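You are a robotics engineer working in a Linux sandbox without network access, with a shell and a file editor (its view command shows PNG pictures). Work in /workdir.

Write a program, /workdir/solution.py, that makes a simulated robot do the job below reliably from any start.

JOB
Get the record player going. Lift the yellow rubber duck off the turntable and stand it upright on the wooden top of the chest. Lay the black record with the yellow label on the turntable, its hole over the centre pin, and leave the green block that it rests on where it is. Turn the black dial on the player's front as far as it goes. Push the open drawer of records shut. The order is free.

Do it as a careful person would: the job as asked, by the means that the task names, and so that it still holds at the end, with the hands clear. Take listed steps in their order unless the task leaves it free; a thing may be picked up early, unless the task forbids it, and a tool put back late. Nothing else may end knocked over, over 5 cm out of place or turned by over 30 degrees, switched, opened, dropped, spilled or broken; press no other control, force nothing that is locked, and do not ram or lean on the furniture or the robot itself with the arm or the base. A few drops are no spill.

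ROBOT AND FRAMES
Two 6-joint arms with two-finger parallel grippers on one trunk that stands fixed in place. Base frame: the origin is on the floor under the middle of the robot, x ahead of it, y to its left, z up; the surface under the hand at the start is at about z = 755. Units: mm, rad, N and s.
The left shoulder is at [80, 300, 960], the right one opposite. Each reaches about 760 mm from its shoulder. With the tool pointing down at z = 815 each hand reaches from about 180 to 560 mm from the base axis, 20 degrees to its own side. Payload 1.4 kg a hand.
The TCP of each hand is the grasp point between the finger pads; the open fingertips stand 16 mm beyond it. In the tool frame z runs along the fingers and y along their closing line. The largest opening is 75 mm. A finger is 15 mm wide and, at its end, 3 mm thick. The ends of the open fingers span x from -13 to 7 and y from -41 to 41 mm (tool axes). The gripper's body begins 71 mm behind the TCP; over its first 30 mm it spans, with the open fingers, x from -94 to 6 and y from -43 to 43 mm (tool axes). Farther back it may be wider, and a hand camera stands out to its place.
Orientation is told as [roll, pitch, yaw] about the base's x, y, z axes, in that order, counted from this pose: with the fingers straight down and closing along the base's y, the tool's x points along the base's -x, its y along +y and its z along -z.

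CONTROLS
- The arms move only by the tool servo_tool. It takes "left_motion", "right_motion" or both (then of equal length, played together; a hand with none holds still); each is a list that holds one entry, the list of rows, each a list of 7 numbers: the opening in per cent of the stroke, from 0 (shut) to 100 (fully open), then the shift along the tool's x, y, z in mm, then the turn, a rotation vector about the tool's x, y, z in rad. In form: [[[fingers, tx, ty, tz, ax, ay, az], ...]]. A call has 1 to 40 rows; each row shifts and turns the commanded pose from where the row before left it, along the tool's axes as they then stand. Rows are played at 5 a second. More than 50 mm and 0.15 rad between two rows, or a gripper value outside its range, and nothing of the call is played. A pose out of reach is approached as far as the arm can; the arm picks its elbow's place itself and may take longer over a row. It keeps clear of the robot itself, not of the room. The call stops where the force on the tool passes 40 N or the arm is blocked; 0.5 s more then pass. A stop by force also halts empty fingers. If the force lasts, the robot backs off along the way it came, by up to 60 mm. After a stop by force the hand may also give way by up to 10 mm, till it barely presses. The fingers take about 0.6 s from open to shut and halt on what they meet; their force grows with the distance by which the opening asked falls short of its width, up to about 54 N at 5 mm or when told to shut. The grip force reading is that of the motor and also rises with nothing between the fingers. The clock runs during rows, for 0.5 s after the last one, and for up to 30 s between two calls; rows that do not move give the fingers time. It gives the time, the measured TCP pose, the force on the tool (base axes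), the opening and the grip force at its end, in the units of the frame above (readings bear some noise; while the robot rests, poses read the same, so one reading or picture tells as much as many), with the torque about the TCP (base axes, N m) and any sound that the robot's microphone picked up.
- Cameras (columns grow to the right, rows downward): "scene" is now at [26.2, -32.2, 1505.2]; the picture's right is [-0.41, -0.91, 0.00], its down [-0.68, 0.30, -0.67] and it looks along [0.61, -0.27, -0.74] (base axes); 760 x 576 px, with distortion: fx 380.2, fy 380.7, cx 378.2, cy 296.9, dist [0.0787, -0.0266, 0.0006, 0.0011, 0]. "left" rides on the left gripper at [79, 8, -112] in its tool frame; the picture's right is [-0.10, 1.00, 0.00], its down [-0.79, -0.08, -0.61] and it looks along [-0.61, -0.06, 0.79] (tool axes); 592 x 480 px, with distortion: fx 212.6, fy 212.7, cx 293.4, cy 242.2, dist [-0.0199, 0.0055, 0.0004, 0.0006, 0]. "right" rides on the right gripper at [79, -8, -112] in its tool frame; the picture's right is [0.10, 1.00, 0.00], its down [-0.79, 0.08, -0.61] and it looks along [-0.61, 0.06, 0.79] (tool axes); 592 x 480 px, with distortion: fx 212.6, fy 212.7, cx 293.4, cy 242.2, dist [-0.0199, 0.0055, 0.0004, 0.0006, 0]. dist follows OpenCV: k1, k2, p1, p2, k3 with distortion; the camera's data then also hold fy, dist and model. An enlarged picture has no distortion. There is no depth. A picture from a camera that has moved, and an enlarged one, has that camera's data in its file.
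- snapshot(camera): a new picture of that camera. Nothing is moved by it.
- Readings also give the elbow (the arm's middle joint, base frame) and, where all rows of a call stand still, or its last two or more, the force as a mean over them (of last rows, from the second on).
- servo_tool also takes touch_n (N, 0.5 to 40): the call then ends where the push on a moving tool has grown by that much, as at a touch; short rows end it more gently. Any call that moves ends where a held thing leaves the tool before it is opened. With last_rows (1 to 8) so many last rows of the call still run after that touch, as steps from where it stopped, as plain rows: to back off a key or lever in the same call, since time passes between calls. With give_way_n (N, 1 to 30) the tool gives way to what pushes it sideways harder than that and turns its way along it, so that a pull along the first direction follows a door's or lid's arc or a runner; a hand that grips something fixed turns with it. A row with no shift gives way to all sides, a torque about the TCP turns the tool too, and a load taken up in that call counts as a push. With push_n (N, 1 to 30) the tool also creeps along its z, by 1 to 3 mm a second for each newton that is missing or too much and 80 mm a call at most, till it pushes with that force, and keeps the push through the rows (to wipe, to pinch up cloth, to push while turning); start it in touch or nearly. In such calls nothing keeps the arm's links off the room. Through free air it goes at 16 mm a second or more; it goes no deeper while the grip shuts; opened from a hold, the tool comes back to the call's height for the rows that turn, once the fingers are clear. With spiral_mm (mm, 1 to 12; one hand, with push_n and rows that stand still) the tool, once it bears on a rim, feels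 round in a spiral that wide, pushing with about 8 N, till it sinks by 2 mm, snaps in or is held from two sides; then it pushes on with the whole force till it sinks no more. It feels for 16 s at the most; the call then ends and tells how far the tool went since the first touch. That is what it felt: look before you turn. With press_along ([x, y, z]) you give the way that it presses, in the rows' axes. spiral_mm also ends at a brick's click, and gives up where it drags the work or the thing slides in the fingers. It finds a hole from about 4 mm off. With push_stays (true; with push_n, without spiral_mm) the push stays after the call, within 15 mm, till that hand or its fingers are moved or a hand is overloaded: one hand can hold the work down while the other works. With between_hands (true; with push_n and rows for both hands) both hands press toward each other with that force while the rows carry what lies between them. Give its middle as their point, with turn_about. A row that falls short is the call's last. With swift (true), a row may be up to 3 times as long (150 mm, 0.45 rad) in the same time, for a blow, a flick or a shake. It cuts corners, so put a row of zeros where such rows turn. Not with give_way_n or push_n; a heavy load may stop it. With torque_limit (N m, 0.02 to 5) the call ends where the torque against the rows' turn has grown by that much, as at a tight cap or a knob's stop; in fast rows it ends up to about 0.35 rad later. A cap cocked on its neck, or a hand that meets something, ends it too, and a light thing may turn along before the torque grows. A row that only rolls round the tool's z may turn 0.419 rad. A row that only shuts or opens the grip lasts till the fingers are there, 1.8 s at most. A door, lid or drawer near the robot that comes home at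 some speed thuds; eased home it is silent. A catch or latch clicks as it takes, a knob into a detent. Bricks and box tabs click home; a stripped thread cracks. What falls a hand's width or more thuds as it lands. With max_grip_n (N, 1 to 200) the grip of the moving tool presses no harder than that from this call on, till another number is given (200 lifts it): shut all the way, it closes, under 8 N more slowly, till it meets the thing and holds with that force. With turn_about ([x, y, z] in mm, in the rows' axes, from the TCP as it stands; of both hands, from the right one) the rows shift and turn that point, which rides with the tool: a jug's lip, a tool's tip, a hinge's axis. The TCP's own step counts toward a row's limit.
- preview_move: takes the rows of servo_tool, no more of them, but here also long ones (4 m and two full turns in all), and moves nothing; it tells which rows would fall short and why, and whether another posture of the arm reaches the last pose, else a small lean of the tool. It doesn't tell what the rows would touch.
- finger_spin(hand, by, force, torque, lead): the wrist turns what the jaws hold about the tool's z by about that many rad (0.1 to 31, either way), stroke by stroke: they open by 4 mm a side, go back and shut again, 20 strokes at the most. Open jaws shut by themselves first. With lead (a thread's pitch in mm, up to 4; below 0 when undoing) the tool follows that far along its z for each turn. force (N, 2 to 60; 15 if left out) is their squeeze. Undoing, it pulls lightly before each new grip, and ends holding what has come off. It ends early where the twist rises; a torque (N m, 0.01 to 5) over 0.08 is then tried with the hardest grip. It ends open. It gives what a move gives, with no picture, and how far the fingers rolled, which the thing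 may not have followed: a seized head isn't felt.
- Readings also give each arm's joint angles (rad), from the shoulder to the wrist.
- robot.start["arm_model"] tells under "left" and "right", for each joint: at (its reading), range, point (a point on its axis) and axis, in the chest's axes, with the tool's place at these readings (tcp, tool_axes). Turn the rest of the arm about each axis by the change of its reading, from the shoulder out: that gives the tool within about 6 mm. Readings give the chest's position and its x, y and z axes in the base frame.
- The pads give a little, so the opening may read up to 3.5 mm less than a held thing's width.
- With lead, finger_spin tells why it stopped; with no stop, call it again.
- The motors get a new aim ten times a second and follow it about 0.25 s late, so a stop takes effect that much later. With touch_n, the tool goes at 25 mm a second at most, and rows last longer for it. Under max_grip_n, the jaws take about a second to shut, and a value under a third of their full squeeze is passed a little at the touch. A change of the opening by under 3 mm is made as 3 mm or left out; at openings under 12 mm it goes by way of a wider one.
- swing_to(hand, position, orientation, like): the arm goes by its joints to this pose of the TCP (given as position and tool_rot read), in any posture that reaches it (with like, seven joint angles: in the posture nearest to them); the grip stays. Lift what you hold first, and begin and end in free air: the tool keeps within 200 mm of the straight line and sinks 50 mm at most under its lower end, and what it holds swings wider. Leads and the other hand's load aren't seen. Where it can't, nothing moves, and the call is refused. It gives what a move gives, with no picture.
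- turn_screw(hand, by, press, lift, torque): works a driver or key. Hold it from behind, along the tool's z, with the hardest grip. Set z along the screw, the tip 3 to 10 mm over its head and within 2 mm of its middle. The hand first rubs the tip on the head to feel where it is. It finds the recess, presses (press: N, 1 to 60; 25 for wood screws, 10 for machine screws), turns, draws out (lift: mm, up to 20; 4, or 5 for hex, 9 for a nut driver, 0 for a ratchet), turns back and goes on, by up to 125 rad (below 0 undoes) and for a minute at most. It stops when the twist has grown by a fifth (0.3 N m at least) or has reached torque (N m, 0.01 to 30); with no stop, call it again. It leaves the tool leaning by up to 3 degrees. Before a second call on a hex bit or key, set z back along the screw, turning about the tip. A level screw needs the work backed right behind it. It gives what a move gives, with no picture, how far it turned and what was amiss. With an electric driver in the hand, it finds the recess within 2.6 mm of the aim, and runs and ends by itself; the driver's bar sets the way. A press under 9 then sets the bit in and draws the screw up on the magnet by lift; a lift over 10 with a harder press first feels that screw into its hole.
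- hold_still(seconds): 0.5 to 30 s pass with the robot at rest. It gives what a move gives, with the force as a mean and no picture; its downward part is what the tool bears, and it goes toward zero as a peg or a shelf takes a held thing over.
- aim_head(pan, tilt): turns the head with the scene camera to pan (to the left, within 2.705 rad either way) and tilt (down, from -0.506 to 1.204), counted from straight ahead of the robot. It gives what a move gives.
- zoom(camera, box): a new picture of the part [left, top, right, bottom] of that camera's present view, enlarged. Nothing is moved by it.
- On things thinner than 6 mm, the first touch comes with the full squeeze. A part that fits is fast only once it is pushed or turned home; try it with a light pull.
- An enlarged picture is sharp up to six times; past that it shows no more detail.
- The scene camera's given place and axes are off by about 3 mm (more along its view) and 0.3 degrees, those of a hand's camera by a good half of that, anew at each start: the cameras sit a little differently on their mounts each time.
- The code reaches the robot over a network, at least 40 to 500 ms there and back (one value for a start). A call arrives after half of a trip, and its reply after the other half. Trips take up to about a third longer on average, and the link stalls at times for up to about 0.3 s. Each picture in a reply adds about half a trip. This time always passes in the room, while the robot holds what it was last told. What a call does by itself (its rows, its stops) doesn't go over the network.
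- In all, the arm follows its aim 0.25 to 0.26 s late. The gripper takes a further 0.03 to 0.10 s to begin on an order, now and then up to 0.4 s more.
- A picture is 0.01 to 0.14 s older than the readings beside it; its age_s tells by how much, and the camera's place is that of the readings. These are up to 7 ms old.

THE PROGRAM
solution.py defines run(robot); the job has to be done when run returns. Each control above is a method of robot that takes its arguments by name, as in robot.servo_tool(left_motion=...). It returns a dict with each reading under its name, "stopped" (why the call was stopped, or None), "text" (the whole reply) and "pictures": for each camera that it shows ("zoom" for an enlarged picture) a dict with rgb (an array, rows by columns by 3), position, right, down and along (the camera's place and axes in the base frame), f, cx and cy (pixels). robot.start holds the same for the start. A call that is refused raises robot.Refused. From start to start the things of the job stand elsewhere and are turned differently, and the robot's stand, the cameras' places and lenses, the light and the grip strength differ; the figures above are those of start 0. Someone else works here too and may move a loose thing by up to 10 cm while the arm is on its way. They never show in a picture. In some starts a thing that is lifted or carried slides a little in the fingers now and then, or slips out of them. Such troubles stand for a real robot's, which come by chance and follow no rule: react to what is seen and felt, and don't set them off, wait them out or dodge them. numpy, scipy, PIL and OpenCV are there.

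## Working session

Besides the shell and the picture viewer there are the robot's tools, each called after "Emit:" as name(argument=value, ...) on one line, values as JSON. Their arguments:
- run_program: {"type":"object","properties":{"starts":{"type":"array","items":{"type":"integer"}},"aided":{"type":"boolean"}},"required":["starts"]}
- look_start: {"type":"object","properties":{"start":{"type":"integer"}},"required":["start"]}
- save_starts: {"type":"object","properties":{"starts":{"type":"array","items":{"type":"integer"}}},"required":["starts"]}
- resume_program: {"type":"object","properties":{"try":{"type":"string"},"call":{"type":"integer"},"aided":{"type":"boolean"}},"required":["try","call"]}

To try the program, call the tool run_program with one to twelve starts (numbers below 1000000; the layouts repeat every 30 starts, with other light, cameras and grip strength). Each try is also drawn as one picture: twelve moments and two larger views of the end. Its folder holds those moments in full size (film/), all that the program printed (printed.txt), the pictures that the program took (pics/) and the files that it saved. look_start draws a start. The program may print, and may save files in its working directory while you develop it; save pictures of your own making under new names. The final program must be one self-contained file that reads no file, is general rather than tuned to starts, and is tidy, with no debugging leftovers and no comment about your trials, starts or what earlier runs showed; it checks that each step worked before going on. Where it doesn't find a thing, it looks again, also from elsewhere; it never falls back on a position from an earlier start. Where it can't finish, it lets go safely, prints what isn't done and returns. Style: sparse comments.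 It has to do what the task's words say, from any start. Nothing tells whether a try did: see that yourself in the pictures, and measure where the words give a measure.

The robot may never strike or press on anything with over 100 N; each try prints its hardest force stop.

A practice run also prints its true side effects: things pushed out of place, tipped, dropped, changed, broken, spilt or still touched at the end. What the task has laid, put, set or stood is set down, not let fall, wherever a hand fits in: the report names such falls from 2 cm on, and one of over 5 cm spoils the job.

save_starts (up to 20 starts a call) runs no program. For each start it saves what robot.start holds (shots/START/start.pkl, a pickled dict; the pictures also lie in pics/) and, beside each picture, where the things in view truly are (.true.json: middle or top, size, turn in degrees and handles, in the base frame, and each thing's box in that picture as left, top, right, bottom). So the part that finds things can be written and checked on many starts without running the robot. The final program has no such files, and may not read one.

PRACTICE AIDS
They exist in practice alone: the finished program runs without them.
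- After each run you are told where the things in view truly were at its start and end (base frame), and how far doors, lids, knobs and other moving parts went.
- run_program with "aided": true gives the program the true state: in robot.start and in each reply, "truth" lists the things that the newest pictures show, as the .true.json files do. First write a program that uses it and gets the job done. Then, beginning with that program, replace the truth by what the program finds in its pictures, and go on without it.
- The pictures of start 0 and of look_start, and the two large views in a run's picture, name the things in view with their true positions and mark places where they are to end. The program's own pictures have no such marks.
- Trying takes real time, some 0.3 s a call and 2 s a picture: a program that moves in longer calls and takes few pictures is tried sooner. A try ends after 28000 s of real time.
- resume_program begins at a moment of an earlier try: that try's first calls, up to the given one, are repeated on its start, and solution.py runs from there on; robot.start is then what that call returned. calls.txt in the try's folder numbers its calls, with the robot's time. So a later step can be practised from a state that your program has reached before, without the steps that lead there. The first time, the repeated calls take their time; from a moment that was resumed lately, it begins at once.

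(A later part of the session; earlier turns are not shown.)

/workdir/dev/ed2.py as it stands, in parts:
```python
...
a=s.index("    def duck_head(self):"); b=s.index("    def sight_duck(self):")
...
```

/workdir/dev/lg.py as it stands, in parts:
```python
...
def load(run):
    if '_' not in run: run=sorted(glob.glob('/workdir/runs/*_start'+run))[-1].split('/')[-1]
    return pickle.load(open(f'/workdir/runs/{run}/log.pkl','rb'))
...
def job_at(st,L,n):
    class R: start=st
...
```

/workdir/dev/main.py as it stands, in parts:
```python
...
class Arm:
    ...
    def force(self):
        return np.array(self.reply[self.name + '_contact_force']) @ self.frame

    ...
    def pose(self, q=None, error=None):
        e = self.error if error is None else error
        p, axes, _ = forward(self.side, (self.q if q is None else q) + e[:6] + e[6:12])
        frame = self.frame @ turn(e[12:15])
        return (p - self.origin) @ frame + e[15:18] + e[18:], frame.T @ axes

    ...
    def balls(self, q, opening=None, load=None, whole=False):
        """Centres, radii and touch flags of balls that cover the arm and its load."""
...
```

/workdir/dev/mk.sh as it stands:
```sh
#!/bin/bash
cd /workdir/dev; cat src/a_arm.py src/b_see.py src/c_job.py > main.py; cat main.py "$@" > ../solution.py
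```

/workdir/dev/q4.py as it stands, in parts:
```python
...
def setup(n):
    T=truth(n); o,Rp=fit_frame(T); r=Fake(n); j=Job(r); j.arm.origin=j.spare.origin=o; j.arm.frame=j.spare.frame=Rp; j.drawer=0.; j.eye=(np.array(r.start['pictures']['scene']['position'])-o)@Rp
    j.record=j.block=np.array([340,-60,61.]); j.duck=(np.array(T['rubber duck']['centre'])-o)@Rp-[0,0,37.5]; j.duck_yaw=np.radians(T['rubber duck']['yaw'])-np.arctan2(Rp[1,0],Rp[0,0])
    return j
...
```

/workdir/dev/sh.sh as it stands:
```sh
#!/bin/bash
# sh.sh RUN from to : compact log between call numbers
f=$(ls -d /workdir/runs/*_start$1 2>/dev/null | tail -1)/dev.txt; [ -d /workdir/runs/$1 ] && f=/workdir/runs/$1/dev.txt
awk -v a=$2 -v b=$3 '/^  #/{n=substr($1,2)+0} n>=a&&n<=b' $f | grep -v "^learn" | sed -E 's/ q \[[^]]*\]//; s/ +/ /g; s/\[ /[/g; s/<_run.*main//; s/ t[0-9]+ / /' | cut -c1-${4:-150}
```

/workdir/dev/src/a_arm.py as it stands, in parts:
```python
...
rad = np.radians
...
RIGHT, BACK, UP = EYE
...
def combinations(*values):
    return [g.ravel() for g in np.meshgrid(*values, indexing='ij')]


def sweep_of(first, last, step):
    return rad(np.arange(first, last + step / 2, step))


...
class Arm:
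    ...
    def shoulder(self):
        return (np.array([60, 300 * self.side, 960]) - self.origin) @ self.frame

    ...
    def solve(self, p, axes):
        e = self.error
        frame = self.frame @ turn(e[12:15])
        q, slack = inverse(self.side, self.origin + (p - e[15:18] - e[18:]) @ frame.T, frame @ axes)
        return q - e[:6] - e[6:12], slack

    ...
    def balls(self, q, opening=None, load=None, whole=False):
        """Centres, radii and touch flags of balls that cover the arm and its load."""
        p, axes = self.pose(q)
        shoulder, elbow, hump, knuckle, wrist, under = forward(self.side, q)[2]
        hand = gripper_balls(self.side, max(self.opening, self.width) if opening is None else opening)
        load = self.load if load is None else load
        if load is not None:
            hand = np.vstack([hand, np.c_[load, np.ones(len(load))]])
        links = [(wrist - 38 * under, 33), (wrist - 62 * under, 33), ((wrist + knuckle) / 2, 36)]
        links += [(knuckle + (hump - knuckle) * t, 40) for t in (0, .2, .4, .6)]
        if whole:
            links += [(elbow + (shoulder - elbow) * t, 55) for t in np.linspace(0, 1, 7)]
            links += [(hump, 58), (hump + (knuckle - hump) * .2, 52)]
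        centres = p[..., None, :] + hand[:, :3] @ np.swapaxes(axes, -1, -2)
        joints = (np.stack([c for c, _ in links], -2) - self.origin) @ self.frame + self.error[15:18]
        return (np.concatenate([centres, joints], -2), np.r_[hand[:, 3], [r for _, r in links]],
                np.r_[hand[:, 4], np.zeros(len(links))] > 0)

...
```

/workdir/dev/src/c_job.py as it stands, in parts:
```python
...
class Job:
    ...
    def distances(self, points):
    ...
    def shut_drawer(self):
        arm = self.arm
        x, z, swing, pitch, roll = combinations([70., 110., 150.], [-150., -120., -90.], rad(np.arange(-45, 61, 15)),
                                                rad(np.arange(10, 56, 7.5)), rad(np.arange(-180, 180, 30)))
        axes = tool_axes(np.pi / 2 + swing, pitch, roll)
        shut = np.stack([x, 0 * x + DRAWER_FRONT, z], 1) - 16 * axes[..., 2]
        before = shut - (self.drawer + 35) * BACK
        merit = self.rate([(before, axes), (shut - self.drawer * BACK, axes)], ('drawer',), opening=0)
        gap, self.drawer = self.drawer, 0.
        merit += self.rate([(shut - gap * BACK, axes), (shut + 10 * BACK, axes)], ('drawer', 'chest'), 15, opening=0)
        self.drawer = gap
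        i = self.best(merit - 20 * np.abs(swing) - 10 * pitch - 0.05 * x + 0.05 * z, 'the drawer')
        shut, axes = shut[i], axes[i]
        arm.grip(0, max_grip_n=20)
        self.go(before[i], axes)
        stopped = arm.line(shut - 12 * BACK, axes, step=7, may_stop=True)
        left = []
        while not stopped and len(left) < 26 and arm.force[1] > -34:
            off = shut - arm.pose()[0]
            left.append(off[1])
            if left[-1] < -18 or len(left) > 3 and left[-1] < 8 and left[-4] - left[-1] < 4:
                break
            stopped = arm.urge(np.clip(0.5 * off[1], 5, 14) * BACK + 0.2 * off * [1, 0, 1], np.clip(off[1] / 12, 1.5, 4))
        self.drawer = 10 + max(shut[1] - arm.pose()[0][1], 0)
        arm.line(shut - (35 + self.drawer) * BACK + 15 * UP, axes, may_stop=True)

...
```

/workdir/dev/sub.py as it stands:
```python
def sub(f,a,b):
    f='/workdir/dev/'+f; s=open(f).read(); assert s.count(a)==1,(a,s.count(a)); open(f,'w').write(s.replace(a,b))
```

View /workdir/dev/t.jpg

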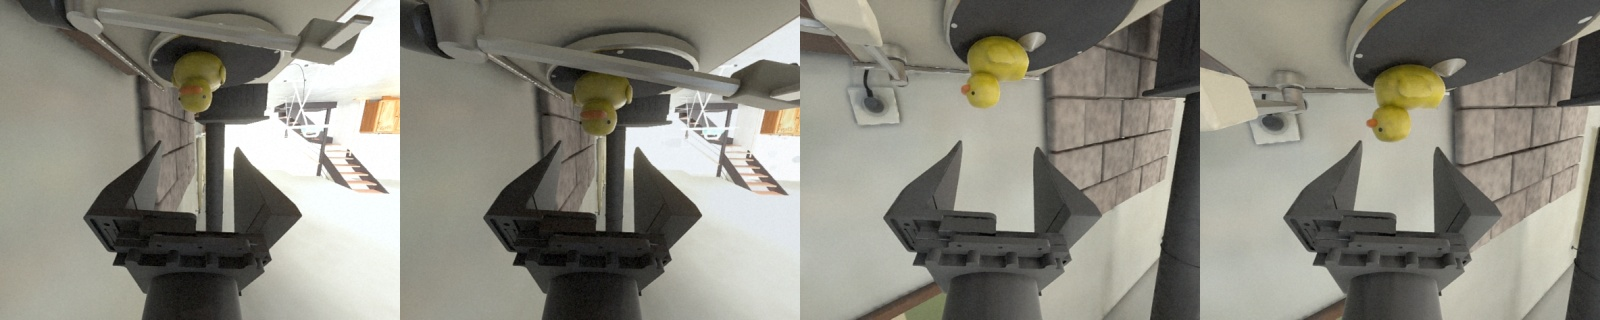

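```bash
cd /workdir/dev; cat > r9.py <<'E'
from lg import *
for run in sys.argv[1:]:
    st,L=load(run); s=''; cmd=0
    for n,l in enumerate(L,1):
        if l[0]=='servo_tool' and l[3].startswith(('urge<shut','line<shut','shut','push','ease')):
            j=job_at(st,L,n); A=j.arm.pose()[1]
            dy=(A@np.array(l[1]['right_motion'][0])[:,1:4].sum(0))[1]; cmd+=dy
            now=[t['now'] for t in l[2].get('truth',[]) if t['name']=='records drawer']
            s+=' | %+.0f→%s F%.0f%s'%(dy,now[0] if now else round(j.arm.pose()[0][1],1),j.arm.force[1],'!' if l[2].get('heard') else '')
    print(run,s)
E
python r9.py 30 31 36 38 46 47 32 34 35 45 48 40
```

```text
30  | +92→42.4 F-9 | +14→31.4 F-9 | +14→19.7 F-9 | +10→-0.0 F-6! | +5→-0.0 F-7 | +5→-0.0 F-8 | +5→-0.0 F-9 | -104→-0.0 F2
31  | +97→32.4 F-8 | +14→19.7 F-8 | +12→-0.0 F-6! | +5→-0.0 F-8 | +5→-0.0 F-10 | +5→-0.0 F-10 | -99→-0.0 F2
36  | +100→39.9 F-9 | +14→26.9 F-10 | +14→-0.0 F-4! | +5→-0.0 F-5 | +5→-0.0 F-6 | +5→-0.0 F-8 | -82→-0.0 F1
38  | +97→37.0 F-8 | +14→24.1 F-9 | +14→-0.0 F-5! | +5→-0.0 F-5 | +5→-0.0 F-8 | +5→-0.0 F-9 | -84→-0.0 F1
46  | +96→38.8 F-8 | +14→27.6 F-9 | +12→0.0 F-4! | +5→0.0 F-4 | +5→-0.0 F-7 | +5→-0.0 F-8 | -79→-0.0 F1
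47  | +98→41.8 F-7 | +14→30.8 F-9 | +14→6.7 F-5 | +5→0.0 F-5! | +5→-0.0 F-7 | +5→-0.0 F-8 | +5→-0.0 F-9 | -86→-0.0 F2
32  | +96→22.0 F-8 | +12→7.3 F-8 | +5→2.2 F-7 | +5→0.4 F-9 | +5→-0.0 F-13 | +5→-0.0 F-16 | -84→-0.0 F3
34  | +97→47.8 F-7 | +14→35.7 F-7 | +14→23.9 F-9 | +10→8.0 F-6 | +5→1.6 F-5 | +5→1.3 F-6 | +5→0.9 F-6 | +5→0.1 F-9 | -111→0.1 F1
35  | +95→26.5 F-10 | +14→3.0 F-5 | +5→1.5 F-7 | +5→0.4 F-8 | +5→-0.0 F-10 | -82→-0.0 F2
45  | +95→18.9 F-8 | +11→2.0 F-5 | +5→1.0 F-7 | +5→-0.0 F-8 | +5→-0.0 F-12 | -80→-0.0 F2
48  | +95→16.3 F-7 | +10→5.2 F-6 | +5→0.9 F-7 | +5→-0.0 F-11 | +5→-0.0 F-15 | +5→-0.0 F-18 | -81→-0.0 F0
40  | +93→44.1 F-11 | +14→34.5 F-11 | +14→24.5 F-11 | +12→13.7 F-10 | +7→10.7 F-13 | +5→10.7 F-18 | +5→10.6 F-22 | +5→10.6 F-1 | -62→10.6 F2 | +36→10.4 F-6 | +7→8.4 F-8 | +6→1.5 F-5 | +5→0.4 F-8 | +5→-0.0 F-11 | +5→-0.0 F-13 | -79→-0.0 F0
```

```bash
cd /workdir/dev; cat > r10.py <<'E'
from lg import *
st,L=load(sys.argv[1])
for n in map(int,sys.argv[2:]):
    j=job_at(st,L,n); j.drawer=0; a=j.arm; C,R,T=a.balls(a.q,whole=True); p,A=a.pose()
    print(n,L[n-1][2]['time_s'],'p',p,'z',A[:,2]*100,'x',A[:,0]*100,'F',a.force,'sh',a.shoulder)
    for k,dd in j.distances(C).items():
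        g=dd-R+1000*T; i=g.argmin()
        if g[i]<30: print('   ',k,round(g[i],1),'tool',(C[i]-p)@A,'at',C[i],R[i])
E
python r10.py 40 36 39 56; ls ../runs/012_start40/film
```

```text
36 83.6 p [  71.8 -179.7  -85.4] z [  1.4  83.8 -54.5] x [99.9  0.4  3.2] F [-0.5 -5.   0.9] sh [ 356.2 -583.2  192. ]
    robot 1.1 tool [ 112.6 -157.2 -412. ] at [ 174.  -439.   274.4] 55.0
39 88.0 p [  72.3 -177.   -86.4] z [  3.   82.7 -56.2] x [99.8  0.9  6.6] F [  2.4 -12.6   7.8] sh [ 356.2 -583.2  192. ]
    robot 2.2 tool [ 123.6 -144.2 -415. ] at [ 174.5 -438.   273.8] 55.0
56 123.8 p [ -8.8 -50.8 140.5] z [-18.8  73.2 -65.5] x [-24.8 -68.1 -68.9] F [ 6.7 -9.9 -1.5] sh [ 356.3 -583.2  192. ]
00_0s.png
01_13s.png
02_39s.png
03_65s.png
04_85s.png
05_108s.png
06_144s.png
07_166s.png
08_189s.png
09_214s.png
10_260s.png
11_292s.png
```

```bash
cd /workdir/dev; ./sh.sh 40 14 27 200 | grep -v "^fit\|scan"; python r10.py 40 19 21 23
```

```text
 #14 snapshot right sight_player<overview<calibrat 
best the drawer 30
 #15 grip<shut_drawer 1 p [194. -263.5 182.7] F [-1 1 -1] T [4 6 -7] w 0.0 0 
 #16 go<shut_drawer 22 p [109.8 -275.2 -135.3] F [3 0 4] T [-11 9 2] w 0.0 0 
go [110. -276.2 -136.9] az 90 pitch 55 yz -35.0 
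 #17 line<shut_drawer 14 p [114. -216.2 -153.7] F [2 -11 7] T [3 2 -14] w 0.0 0 
 #18 urge<shut_drawer 4 p [113.7 -205.2 -153. ] F [2 -11 6] T [0 -1 -14] w 0.0 0 
 #19 urge<shut_drawer 6 p [114.1 -195.1 -152.9] F [2 -11 5] T [-5 -2 -11] w 0.0 0 
 #20 urge<shut_drawer 7 p [113.7 -183.7 -152.2] F [2 -10 3] T [-15 -13 -13] w 0.0 0 
 #21 urge<shut_drawer 5 p [114. -180.9 -152.5] F [4 -13 5] T [1 10 -8] w 0.0 0 
 #22 urge<shut_drawer 4 p [114.9 -180.3 -152.2] F [9 -18 7] T [-2 11 -8] w 0.0 0 
 #23 urge<shut_drawer 4 p [115.3 -180.6 -152.1] F [13 -22 8] T [3 13 -6] w 0.0 0 
 #24 urge<shut_drawer 4 p [111.8 -184. -152.3] F [-1 -1 -1] T [-11 3 2] w 0.0 0 stopped in row 4 (right hand): the arm was blocked (forearm on something outside); the commanded pose is now the measure
 #25 line<shut_drawer 7 p [114. -243.6 -138.4] F [-3 2 -5] T [-10 -6 10] w 0.0 0 
 #26 park<survey 37 p [404.9 -90.3 172.1] F [1 -1 -1] T [-14 5 8] w 0.0 0 
19 45.8 p [ 114.1 -195.1 -152.9] z [  2.2  44.9 -89.3] x [99.9  2.6  3.7] F [  1.6 -11.4   4.6] sh [ 356.3 -583.2  192. ]
    chest 27.2 tool [ -85.6  -49.3 -169.8] at [  23.  -229.5   17.7] 33.0
    drawer 28.2 tool [  1. -37. -76.] at [ 112.  -196.2  -68.4] 6.0
    knobs 14.1 tool [-88.  -12.5 -62. ] at [  24.4 -214.   -95.1] 12.5
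21 49.7 p [ 114.  -180.9 -152.5] z [  1.7  43.8 -89.9] x [99.9  3.   3.3] F [  4.2 -12.8   5.2] sh [ 356.3 -583.2  192. ]
    chest 12.0 tool [ -84.5  -50.2 -169.7] at [  24.6 -212.7   19.2] 33.0
    drawer 12.9 tool [  1. -37. -76.] at [ 112.1 -180.9  -68. ] 6.0
    knobs 6.6 tool [-88.  -12.5 -62. ] at [  24.5 -199.5  -94.3] 12.5
23 52.6 p [ 115.3 -180.6 -152.1] z [  2.3  43.2 -90.2] x [99.8  3.9  4.4] F [ 12.5 -22.2   8.1] sh [ 356.3 -583.2  192. ]
    chest 10.9 tool [ -83.9  -50.7 -169.7] at [  24.9 -211.6   19.1] 33.0
    drawer 12.1 tool [  1. -37. -76.] at [ 112.6 -180.1  -67.6] 6.0
    knobs 6.4 tool [-88.  -12.5 -62. ] at [  25.4 -199.6  -94.7] 12.5
```

View /workdir/runs/012_start40/film/02_39s.png

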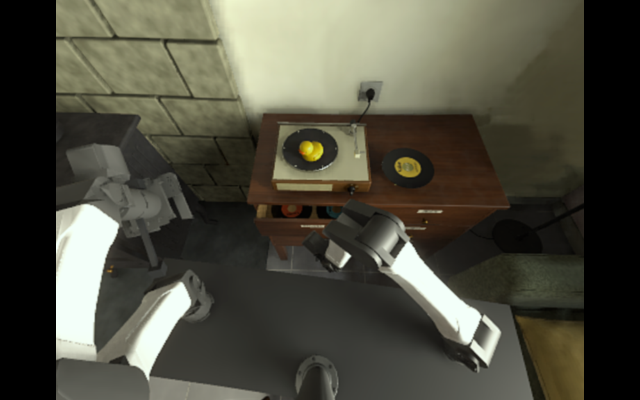

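```bash
cd /workdir/dev; python - <<'E'
from sub import sub
f='src/c_job.py'
sub(f,"""        x, z, swing, pitch, roll = combinations([70., 110., 150.], [-150., -120., -90.], rad(np.arange(-45, 61, 15)),
                                                rad(np.arange(10, 56, 7.5)), rad(np.arange(-180, 180, 30)))""",
"""        x, z, swing, pitch, roll = combinations([90., 130., 170.], [-130., -100., -75.], sweep_of(-45, 45, 15),
                                                sweep_of(10, 50, 5), sweep_of(-180, 160, 20))""")
sub(f,"('drawer', 'chest'), 15, opening=0)","('drawer', 'chest'), 40, opening=0)")
sub(f,"(shut + 10 * BACK, axes)","(shut, axes)")
sub(f," - 10 * pitch - 0.05 * x + 0.05 * z, 'the drawer')"," - 10 * pitch, 'the drawer')")
sub('src/a_arm.py',"links = [(wrist - 38 * under, 33), (wrist - 62 * under, 33), ((wrist + knuckle) / 2, 36)]","links = [(wrist - 38 * under, 36), (wrist - 62 * under, 42), ((wrist + knuckle) / 2, 38)]")
E
./mk.sh hook.py; cat > q8.py <<'E'
from q4 import *
class Stop(Exception): pass
for n in ss:
    j=setup(n); j.drawer=70.
    def go(p,A):
        a=j.arm; out='%d sh %s x %.0f z %.0f az %.0f pitch %.0f'%(n,a.shoulder[:2].round(),p[0],p[2],d(np.arctan2(A[1,2],A[0,2])),d(np.arcsin(-A[2,2])))
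        for dr,pp in ((70,p),(0,p+105*BACK)):
            j.drawer=dr; C,R,T=a.balls(a.solve(pp,A)[0],opening=0,whole=True)
            out+=' | '+' '.join('%s %.0f/%.0f'%(k[:4],(dd-R)[~T].min(),(dd-R)[R>25].min()) for k,dd in j.distances(C).items() if (dd-R)[~T].min()<30)
        print(out); raise Stop
    j.go=go
    try: j.shut_drawer()
    except Stop: pass
E
python q8.py
```

```text
Traceback (most recent call last):
  File "/workdir/dev/q8.py", line 12, in <module>
    try: j.shut_drawer()
         ~~~~~~~~~~~~~^^
  File "<string>", line 1286, in shut_drawer
TypeError: <lambda>() takes 2 positional arguments but 3 were given
```

```bash
cd /workdir/dev; sed -i '2d' q4.py; python q8.py
```

```text
[63]0 sh [ 644. -420.] x 134 z -127 az 105 pitch 10 | robo 18/18 | robo 23/23
[58]1 sh [ 671. -314.] x 138 z -97 az 120 pitch 10 | robo -9/-9 | robo 8/8
[67]2 sh [ 419. -303.] x 90 z -71 az 90 pitch 15 |  | 
[58]3 sh [ 691. -319.] x 178 z -127 az 120 pitch 10 | robo -17/-17 | robo -1/-1
[61]4 sh [ 664. -339.] x 174 z -126 az 105 pitch 15 | robo -3/-3 | 
[67]5 sh [ 523. -317.] x 130 z -95 az 90 pitch 20 | robo 18/18 | 
[61]6 sh [ 654. -340.] x 174 z -125 az 105 pitch 20 | robo -4/-4 | 
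[58]7 sh [ 667. -312.] x 138 z -97 az 120 pitch 10 | robo -5/-5 | robo 18/18
[61]8 sh [ 638. -346.] x 174 z -125 az 105 pitch 20 | robo -5/-5 | 
[66]9 sh [ 611. -387.] x 170 z -93 az 90 pitch 25 | robo -2/-2 | 
[26]10 sh [ 351. -585.] x 164 z -119 az 60 pitch 45 | robo -13/-13 | ches 17/22 draw 21/36 knob 24/65
[51]11 sh [ 665. -190.] x 178 z -96 az 120 pitch 15 | robo -31/-31 | robo 10/10
[62]12 sh [ 636. -369.] x 134 z -126 az 105 pitch 15 | robo 3/3 | 
[62]13 sh [ 630. -374.] x 170 z -91 az 90 pitch 35 | robo 5/5 | 
[65]14 sh [ 596. -342.] x 170 z -92 az 90 pitch 30 | robo 0/0 | 
[67]15 sh [ 416. -320.] x 90 z -95 az 90 pitch 20 | robo 29/29 | 
[61]16 sh [ 628. -322.] x 174 z -125 az 105 pitch 20 | robo 1/1 | robo 27/27
[62]17 sh [ 677. -378.] x 174 z -126 az 105 pitch 15 | robo 6/6 | 
[68]18 sh [ 384. -299.] x 170 z -127 az 90 pitch 10 | robo 2/2 | robo 21/21
[65]20 sh [ 614. -393.] x 170 z -93 az 90 pitch 25 | robo 10/10 | 
[66]21 sh [ 450. -335.] x 90 z -95 az 90 pitch 20 | robo 29/29 | 
[59]22 sh [ 665. -325.] x 174 z -70 az 105 pitch 20 | robo -2/-2 | 
[61]23 sh [ 632. -333.] x 174 z -125 az 105 pitch 20 | robo -2/-2 | 
[66]24 sh [ 585. -379.] x 170 z -70 az 90 pitch 20 |  | 
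[63]25 sh [ 622. -359.] x 170 z -92 az 90 pitch 30 | robo -11/-11 | 
[66]26 sh [ 587. -366.] x 170 z -70 az 90 pitch 20 | robo -0/-0 | 
[66]27 sh [ 445. -350.] x 90 z -95 az 90 pitch 20 |  | 
[59]28 sh [ 661. -320.] x 174 z -92 az 105 pitch 30 | robo -9/-9 | 
[66]29 sh [ 414. -357.] x 90 z -123 az 90 pitch 25 |  | 
```

```bash
cd /workdir/dev; wc -l src/*; cat mk.sh; cat src/a_arm.py
```

```text
  320 src/a_arm.py
  382 src/b_see.py
  708 src/c_job.py
 1410 total
#!/bin/bash
cd /workdir/dev; cat src/a_arm.py src/b_see.py src/c_job.py > main.py; cat main.py "$@" > ../solution.py
"""Gets the record player going: duck off, record on, drawer shut, dial turned.

Work is planned in the player's frame: origin on the chest top under the centre
pin, x to the right seen from the front, y towards the wall, z up (mm).
"""
from collections import Counter
from contextlib import contextmanager, suppress

import cv2
import numpy as np
from scipy.ndimage import binary_closing, binary_fill_holes, gaussian_filter1d
from scipy.optimize import least_squares
from scipy.spatial.transform import Rotation as Rot

rad = np.radians
EYE = np.eye(3)
RIGHT, BACK, UP = EYE


class Hitch(Exception):
    """A step did not go as planned."""


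def unit(v):
    return v / np.linalg.norm(v, axis=-1, keepdims=True)


def turn(vector):
    return Rot.from_rotvec(vector).as_matrix()


def angle_between(a, b):
    return Rot.from_matrix(np.swapaxes(a, -1, -2) @ b).magnitude()


def variances(*sigmas):
    return np.diag(np.square(sigmas, dtype=float))


def combinations(*values):
    return [g.ravel() for g in np.meshgrid(*values, indexing='ij')]


def sweep_of(first, last, step):
    return rad(np.arange(first, last + step / 2, step))


def tool_axes(heading, pitch, roll):
    """Fingers along heading, pitched down; at roll 0 the camera hangs underneath."""
    heading, pitch, roll = np.broadcast_arrays(heading, pitch, roll)
    z = np.stack([np.cos(heading) * np.cos(pitch), np.sin(heading) * np.cos(pitch), -np.sin(pitch)], -1)
    level = np.stack([-np.sin(heading), np.cos(heading), 0 * heading], -1)
    x = np.cos(roll)[..., None] * np.cross(level, z) + np.sin(roll)[..., None] * level
    return np.stack([x, np.cross(z, x), z], -1)


# ---------------------------------------------------------------- arms

SIDE = {'left': 1., 'right': -1.}
LOW = np.array([-2.583, -1.536, 0.035, -1.536, 0.035, -2.059])
HIGH = np.array([3.019, 2.059, 3.054, 1.536, 3.107, 2.059])
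FRICTION = np.array([0.005, 0.011, 0.008, 0.006, 0.008, 0.006])
DOUBT = np.r_[.012, .012, .012, .07, .035, .07, np.repeat([.004, .006, .006], 3), 14, 14, 9, 2.5, 2.5, 2.5]
PASSING = np.repeat([0, 0, 1, 1, 0, 0, 1], 3)
UPPER, FORE, BEND = 264., np.hypot(245, 60), np.arctan2(60, 245)
WRIST, HAND, OFFSET, STROKE = 74., 166.3, 44., 75.
CAMERA = np.array([79., -8., -112.])


def forward(side, q):
    """TCP, tool axes and the points along the arm, in the base frame."""
    a = -side * q[..., 0]
    out = np.stack([np.cos(a), np.sin(a), 0 * a], -1)

    def dipped(t):
        return np.cos(t)[..., None] * out - np.sin(t)[..., None] * UP

    fore = q[..., 1] + q[..., 2] - np.pi / 2
    pitch = fore + q[..., 3]
    shoulder = np.array([60, 300 * side, 960]) + 20 * out
    elbow = shoulder + UPPER * dipped(q[..., 1] - np.pi / 2)
    hump = elbow + 60 * dipped(fore - np.pi / 2)
    knuckle = hump + 245 * dipped(fore)
    wrist = knuckle + WRIST * dipped(pitch)
    yaw, roll = side * (q[..., 4:5] - np.pi / 2), -side * q[..., 5:6]
    under = dipped(pitch + np.pi / 2)
    z = np.cos(yaw) * dipped(pitch) + np.sin(yaw) * np.cross(UP, out)
    x = np.cos(roll) * under + np.sin(roll) * np.cross(z, under)
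    axes = np.stack([x, np.cross(z, x), z], -1)
    return wrist + HAND * z + OFFSET * x, axes, (shoulder, elbow, hump, knuckle, wrist, under)


def inverse(side, p, axes):
    """Joint angles for a pose, and the reach that is left over."""
    x, z = axes[..., 0], axes[..., 2]
    wrist = p - HAND * z - OFFSET * x - [60, 300 * side, 960]
    a = np.arctan2(wrist[..., 1], wrist[..., 0])
    out = np.stack([np.cos(a), np.sin(a), 0 * a], -1)
    yaw = np.arcsin(np.clip((z * np.cross(UP, out)).sum(-1), -1, 1))
    pitch = np.arctan2(-z[..., 2], (z * out).sum(-1))
    ahead = (wrist * out).sum(-1) - 20 - WRIST * np.cos(pitch)
    above = wrist[..., 2] + WRIST * np.sin(pitch)
    span = np.hypot(ahead, above)
    bend = np.arccos(np.clip((span ** 2 - UPPER ** 2 - FORE ** 2) / (2 * UPPER * FORE), -1, 1))
    lean = np.arctan2(ahead, above) - np.arctan2(FORE * np.sin(bend), UPPER + FORE * np.cos(bend))
    under = -np.sin(pitch)[..., None] * out - np.cos(pitch)[..., None] * UP
    roll = np.arctan2((x * np.cross(z, under)).sum(-1), (x * under).sum(-1))
    q = [-side * a, lean, bend + BEND, pitch - lean - bend - BEND + np.pi / 2, np.pi / 2 + side * yaw, -side * roll]
    return np.stack(q, -1), UPPER + FORE - span


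def joint_margin(q):
    return np.minimum(q - LOW, HIGH - q).min(-1)


def allowed(q):
    """Keeps the joints in range and the elbow on its side of full stretch."""
    return np.clip(q, LOW + 0.004 + [0, 0, BEND, 0, 0, 0], HIGH - 0.004)


def gripper_balls(side, width):
    """Rows of x, y, z, radius in tool axes, and 1 for what is meant to touch things."""
    balls = [(-OFFSET, 0, z, 30, 0) for z in (-105, -125, -145, -166)]
    balls += [(-86, 0, -105, 14, 0), (79, 8 * side, -121, 17, 0)]
    balls += [(x, 8 * side, -131, 8, 0) for x in (5, 30, 55)]
    for s in (1, -1):
        for z, back, thick in ((12, -7, 3), (-8, -22, 5), (-28, -43, 9), (-45, -63, 17), (-62, -88, 25)):
            balls += [(x, s * (width + thick) / 2, z, thick / 2, z > -30) for x in np.linspace(back, 5, 2 - back // 30)]
        balls += [(x, s * 37, z, 6, 0) for x in (-89, -59, -29, 1) for z in (-76, -87)]
    return np.array(balls, float)


class Arm:
    """Takes and gives true poses in the player's frame.

    error is a Kalman estimate of what the readings miss: lasting joint offsets, passing ones
    that change with the posture, a lasting turn and shift of the whole arm, and a passing shift.
    """

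    def __init__(self, robot, name):
        self.robot, self.name, self.side = robot, name, SIDE[name]
        self.reply = robot.start
        self.origin, self.frame = np.zeros(3), EYE
        self.error, self.doubt = np.zeros(len(DOUBT)), np.diag(DOUBT ** 2)
        self.aim = self.q
        self.opening = STROKE
        self.load = None
        self.heard = ''

    @property
    def q(self):
        return np.array(self.reply[self.name + '_joint angles'])[[0, 1, 3, 4, 5, 6]]

    @property
    def width(self):
        return self.reply[self.name + '_width']

    @property
    def force(self):
        return np.array(self.reply[self.name + '_contact_force']) @ self.frame

    @property
    def shoulder(self):
        return (np.array([60, 300 * self.side, 960]) - self.origin) @ self.frame

    def pose(self, q=None, error=None):
        e = self.error if error is None else error
        p, axes, _ = forward(self.side, (self.q if q is None else q) + e[:6] + e[6:12])
        frame = self.frame @ turn(e[12:15])
        return (p - self.origin) @ frame + e[15:18] + e[18:], frame.T @ axes

    def solve(self, p, axes):
        e = self.error
        frame = self.frame @ turn(e[12:15])
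        q, slack = inverse(self.side, self.origin + (p - e[15:18] - e[18:]) @ frame.T, frame @ axes)
        return q - e[:6] - e[6:12], slack

    def sensitivity(self, q):
        """How each error turns and shifts the hand's camera."""
        p, axes = self.pose(q)
        columns = []
        for step in 1e-4 * np.eye(len(DOUBT)):
            moved, turned = self.pose(q, self.error + step)
            swing = Rot.from_matrix(turned @ np.swapaxes(axes, -1, -2)).as_rotvec()
            columns.append(np.concatenate([swing, moved - p + (turned - axes) @ CAMERA], -1))
        return 1e4 * np.stack(columns, -1)

    def spread(self, q):
        effect = self.sensitivity(q)
        return effect @ self.doubt @ np.swapaxes(effect, -1, -2) + variances(.002, .002, .002, .7, .7, .7)

    def learn(self, correction, information):
        """Takes in a turn and shift of the hand's camera that was fitted with spread as its prior."""
        spread = self.spread(self.q)
        gain = self.doubt @ self.sensitivity(self.q).T @ np.linalg.inv(spread)
        self.error = self.error + gain @ correction
        self.doubt = self.doubt - gain @ (spread - np.linalg.inv(information + np.linalg.inv(spread))) @ gain.T

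    def fade(self, travel):
        keep = np.exp(-travel * PASSING / 1.2)
        self.error = self.error * keep
        self.doubt = self.doubt * np.outer(keep, keep) + np.diag((1 - keep ** 2) * DOUBT ** 2)

    def balls(self, q, opening=None, load=None, whole=False):
        """Centres, radii and touch flags of balls that cover the arm and its load."""
        p, axes = self.pose(q)
        shoulder, elbow, hump, knuckle, wrist, under = forward(self.side, q)[2]
        hand = gripper_balls(self.side, max(self.opening, self.width) if opening is None else opening)
        load = self.load if load is None else load
        if load is not None:
            hand = np.vstack([hand, np.c_[load, np.ones(len(load))]])
        links = [(wrist - 38 * under, 36), (wrist - 62 * under, 42), ((wrist + knuckle) / 2, 38)]
        links += [(knuckle + (hump - knuckle) * t, 40) for t in (0, .2, .4, .6)]
        if whole:
            links += [(elbow + (shoulder - elbow) * t, 55) for t in np.linspace(0, 1, 7)]
            links += [(hump, 58), (hump + (knuckle - hump) * .2, 52)]
        centres = p[..., None, :] + hand[:, :3] @ np.swapaxes(axes, -1, -2)
        joints = (np.stack([c for c, _ in links], -2) - self.origin) @ self.frame + self.error[15:18]
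        return (np.concatenate([centres, joints], -2), np.r_[hand[:, 3], [r for _, r in links]],
                np.r_[hand[:, 4], np.zeros(len(links))] > 0)

    def send(self, aims, openings=None, **options):
        """Plays rows through the given joint aims; returns why they were stopped, if they were."""
        p, axes, _ = forward(self.side, np.array([self.aim, *aims]))
        openings = [self.opening] * len(aims) if openings is None else openings
        rows = [np.r_[100 * w / STROKE, a.T @ d, Rot.from_matrix(a.T @ b).as_rotvec()].tolist()
                for w, d, a, b in zip(openings, np.diff(p, axis=0), axes, axes[1:])]
        before = self.q
        try:
            self.reply = self.robot.servo_tool(**{self.name + '_motion': [rows]}, **options)
        except self.robot.Refused as refusal:
            raise Hitch(f'a move was refused: {refusal}')
        self.fade(np.linalg.norm(self.q - before))
        self.heard += str(self.reply.get('heard', ''))
        stopped = self.reply['stopped']
        self.aim = self.q if stopped else aims[-1]
        if not stopped and 'out of reach' in self.reply['text']:
            stopped = 'short of its pose'
            self.anchor()
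        return stopped

    def anchor(self):
        """Rows are relative, so a command that has gone astray is set to the pose that is read."""
        self.aim = self.q
        position, orientation, like = ([float(v) for v in self.reply[f'{self.name}_{key}']]
                                       for key in ('position', 'tool_rot', 'joint angles'))
        with suppress(self.robot.Refused):
            self.reply = self.robot.swing_to(hand=self.name, position=position, orientation=orientation, like=like)

    def grip(self, opening, rows=1, **options):
        self.opening = opening
        for count in (rows, rows, 1):
            openings = np.linspace(np.clip(self.width, 0, STROKE), opening, count + 1)[1:]
            if not self.send([self.aim] * count, openings, **options):
                break

    def between(self, start, goal, step):
        p, axes, _ = forward(self.side, np.linspace(start, goal, 9))
        length = 8 * np.linalg.norm(np.diff(p, axis=0), axis=1).max()
        sweep = 8 * angle_between(axes[:-1], axes[1:]).max()
        count = int(max(length, 300 * sweep, 250 * np.abs(goal - start).max()) / step) + 1
        return list(np.linspace(start, goal, count + 1)[1:])

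    def follow(self, path, step=30., may_stop=False, **options):
        """Goes through joint waypoints, leading each joint by its friction."""
        last, aims = self.q, [self.aim]
        lead = np.clip(self.aim - last, -FRICTION, FRICTION)
        for goal in path:
            for q in self.between(last, goal, step):
                lead = np.clip(lead + 2 * (q - last), -FRICTION, FRICTION)
                aims += self.between(aims[-1], allowed(q + lead), 42)
                last = q
        for i in range(1, len(aims), 40):
            stopped = self.send(aims[i:i + 40], **options)
            if stopped and not may_stop:
                raise Hitch(f'the {self.name} arm was {stopped}')
            if stopped:
                return stopped

    def settle(self, p, axes, within):
        """Leads the joints that friction has left short, but never so far that the hand would press hard."""
        for _ in range(4):
            now, now_axes = self.pose()
            if np.linalg.norm(now - p) + 60 * angle_between(now_axes, axes) < within:
                break
            goal = allowed(self.solve(p, axes)[0])
            way, lead = np.sign(goal - self.q), self.aim - self.q
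            needed = np.clip(way * lead, 0.6 * FRICTION, 2.5 * FRICTION)
            aim = np.where(np.abs(goal - self.q) > 0.0015, goal + way * needed, self.aim)
            stopped = self.send(self.between(self.aim, allowed(aim), 10))
            if stopped:
                raise Hitch(f'the {self.name} arm was {stopped}')
        if np.linalg.norm(self.pose()[0] - p) > within + 7:
            self.anchor()
            raise Hitch(f'the {self.name} hand did not get to its place')

    def trace(self, p, axes, step, **options):
        path, slack = self.solve(p, axes)
        if slack[-1] < -15 or joint_margin(path[-1]) < -0.08:
            raise Hitch('a pose is out of reach')
        path = allowed(path)
        if np.abs(np.diff(np.vstack([self.q, path]), axis=0)).max() > 0.6:
            path = path[-1:]
        return self.follow(path, step * 1.2, **options)

    def line(self, goal, goal_axes=None, step=15., within=None, **options):
        p, axes = self.pose()
        goal_axes = axes if goal_axes is None else goal_axes
        swing = Rot.from_matrix(goal_axes @ axes.T).as_rotvec()
        count = int(max(np.linalg.norm(goal - p), 300 * np.linalg.norm(swing)) / step) + 1
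        t = np.linspace(0, 1, count + 1)[1:, None]
        stopped = self.trace(p + t * (goal - p), turn(t * swing) @ axes, step, **options)
        if within and not stopped:
            self.settle(goal, goal_axes, within)
        return stopped

    def urge(self, shift, step=4.):
        """Shifts the command, not the hand: in touch, this presses harder."""
        p, axes = self.pose(self.aim)
        return self.send(self.between(self.aim, allowed(self.solve(p + shift, axes)[0]), step))
```

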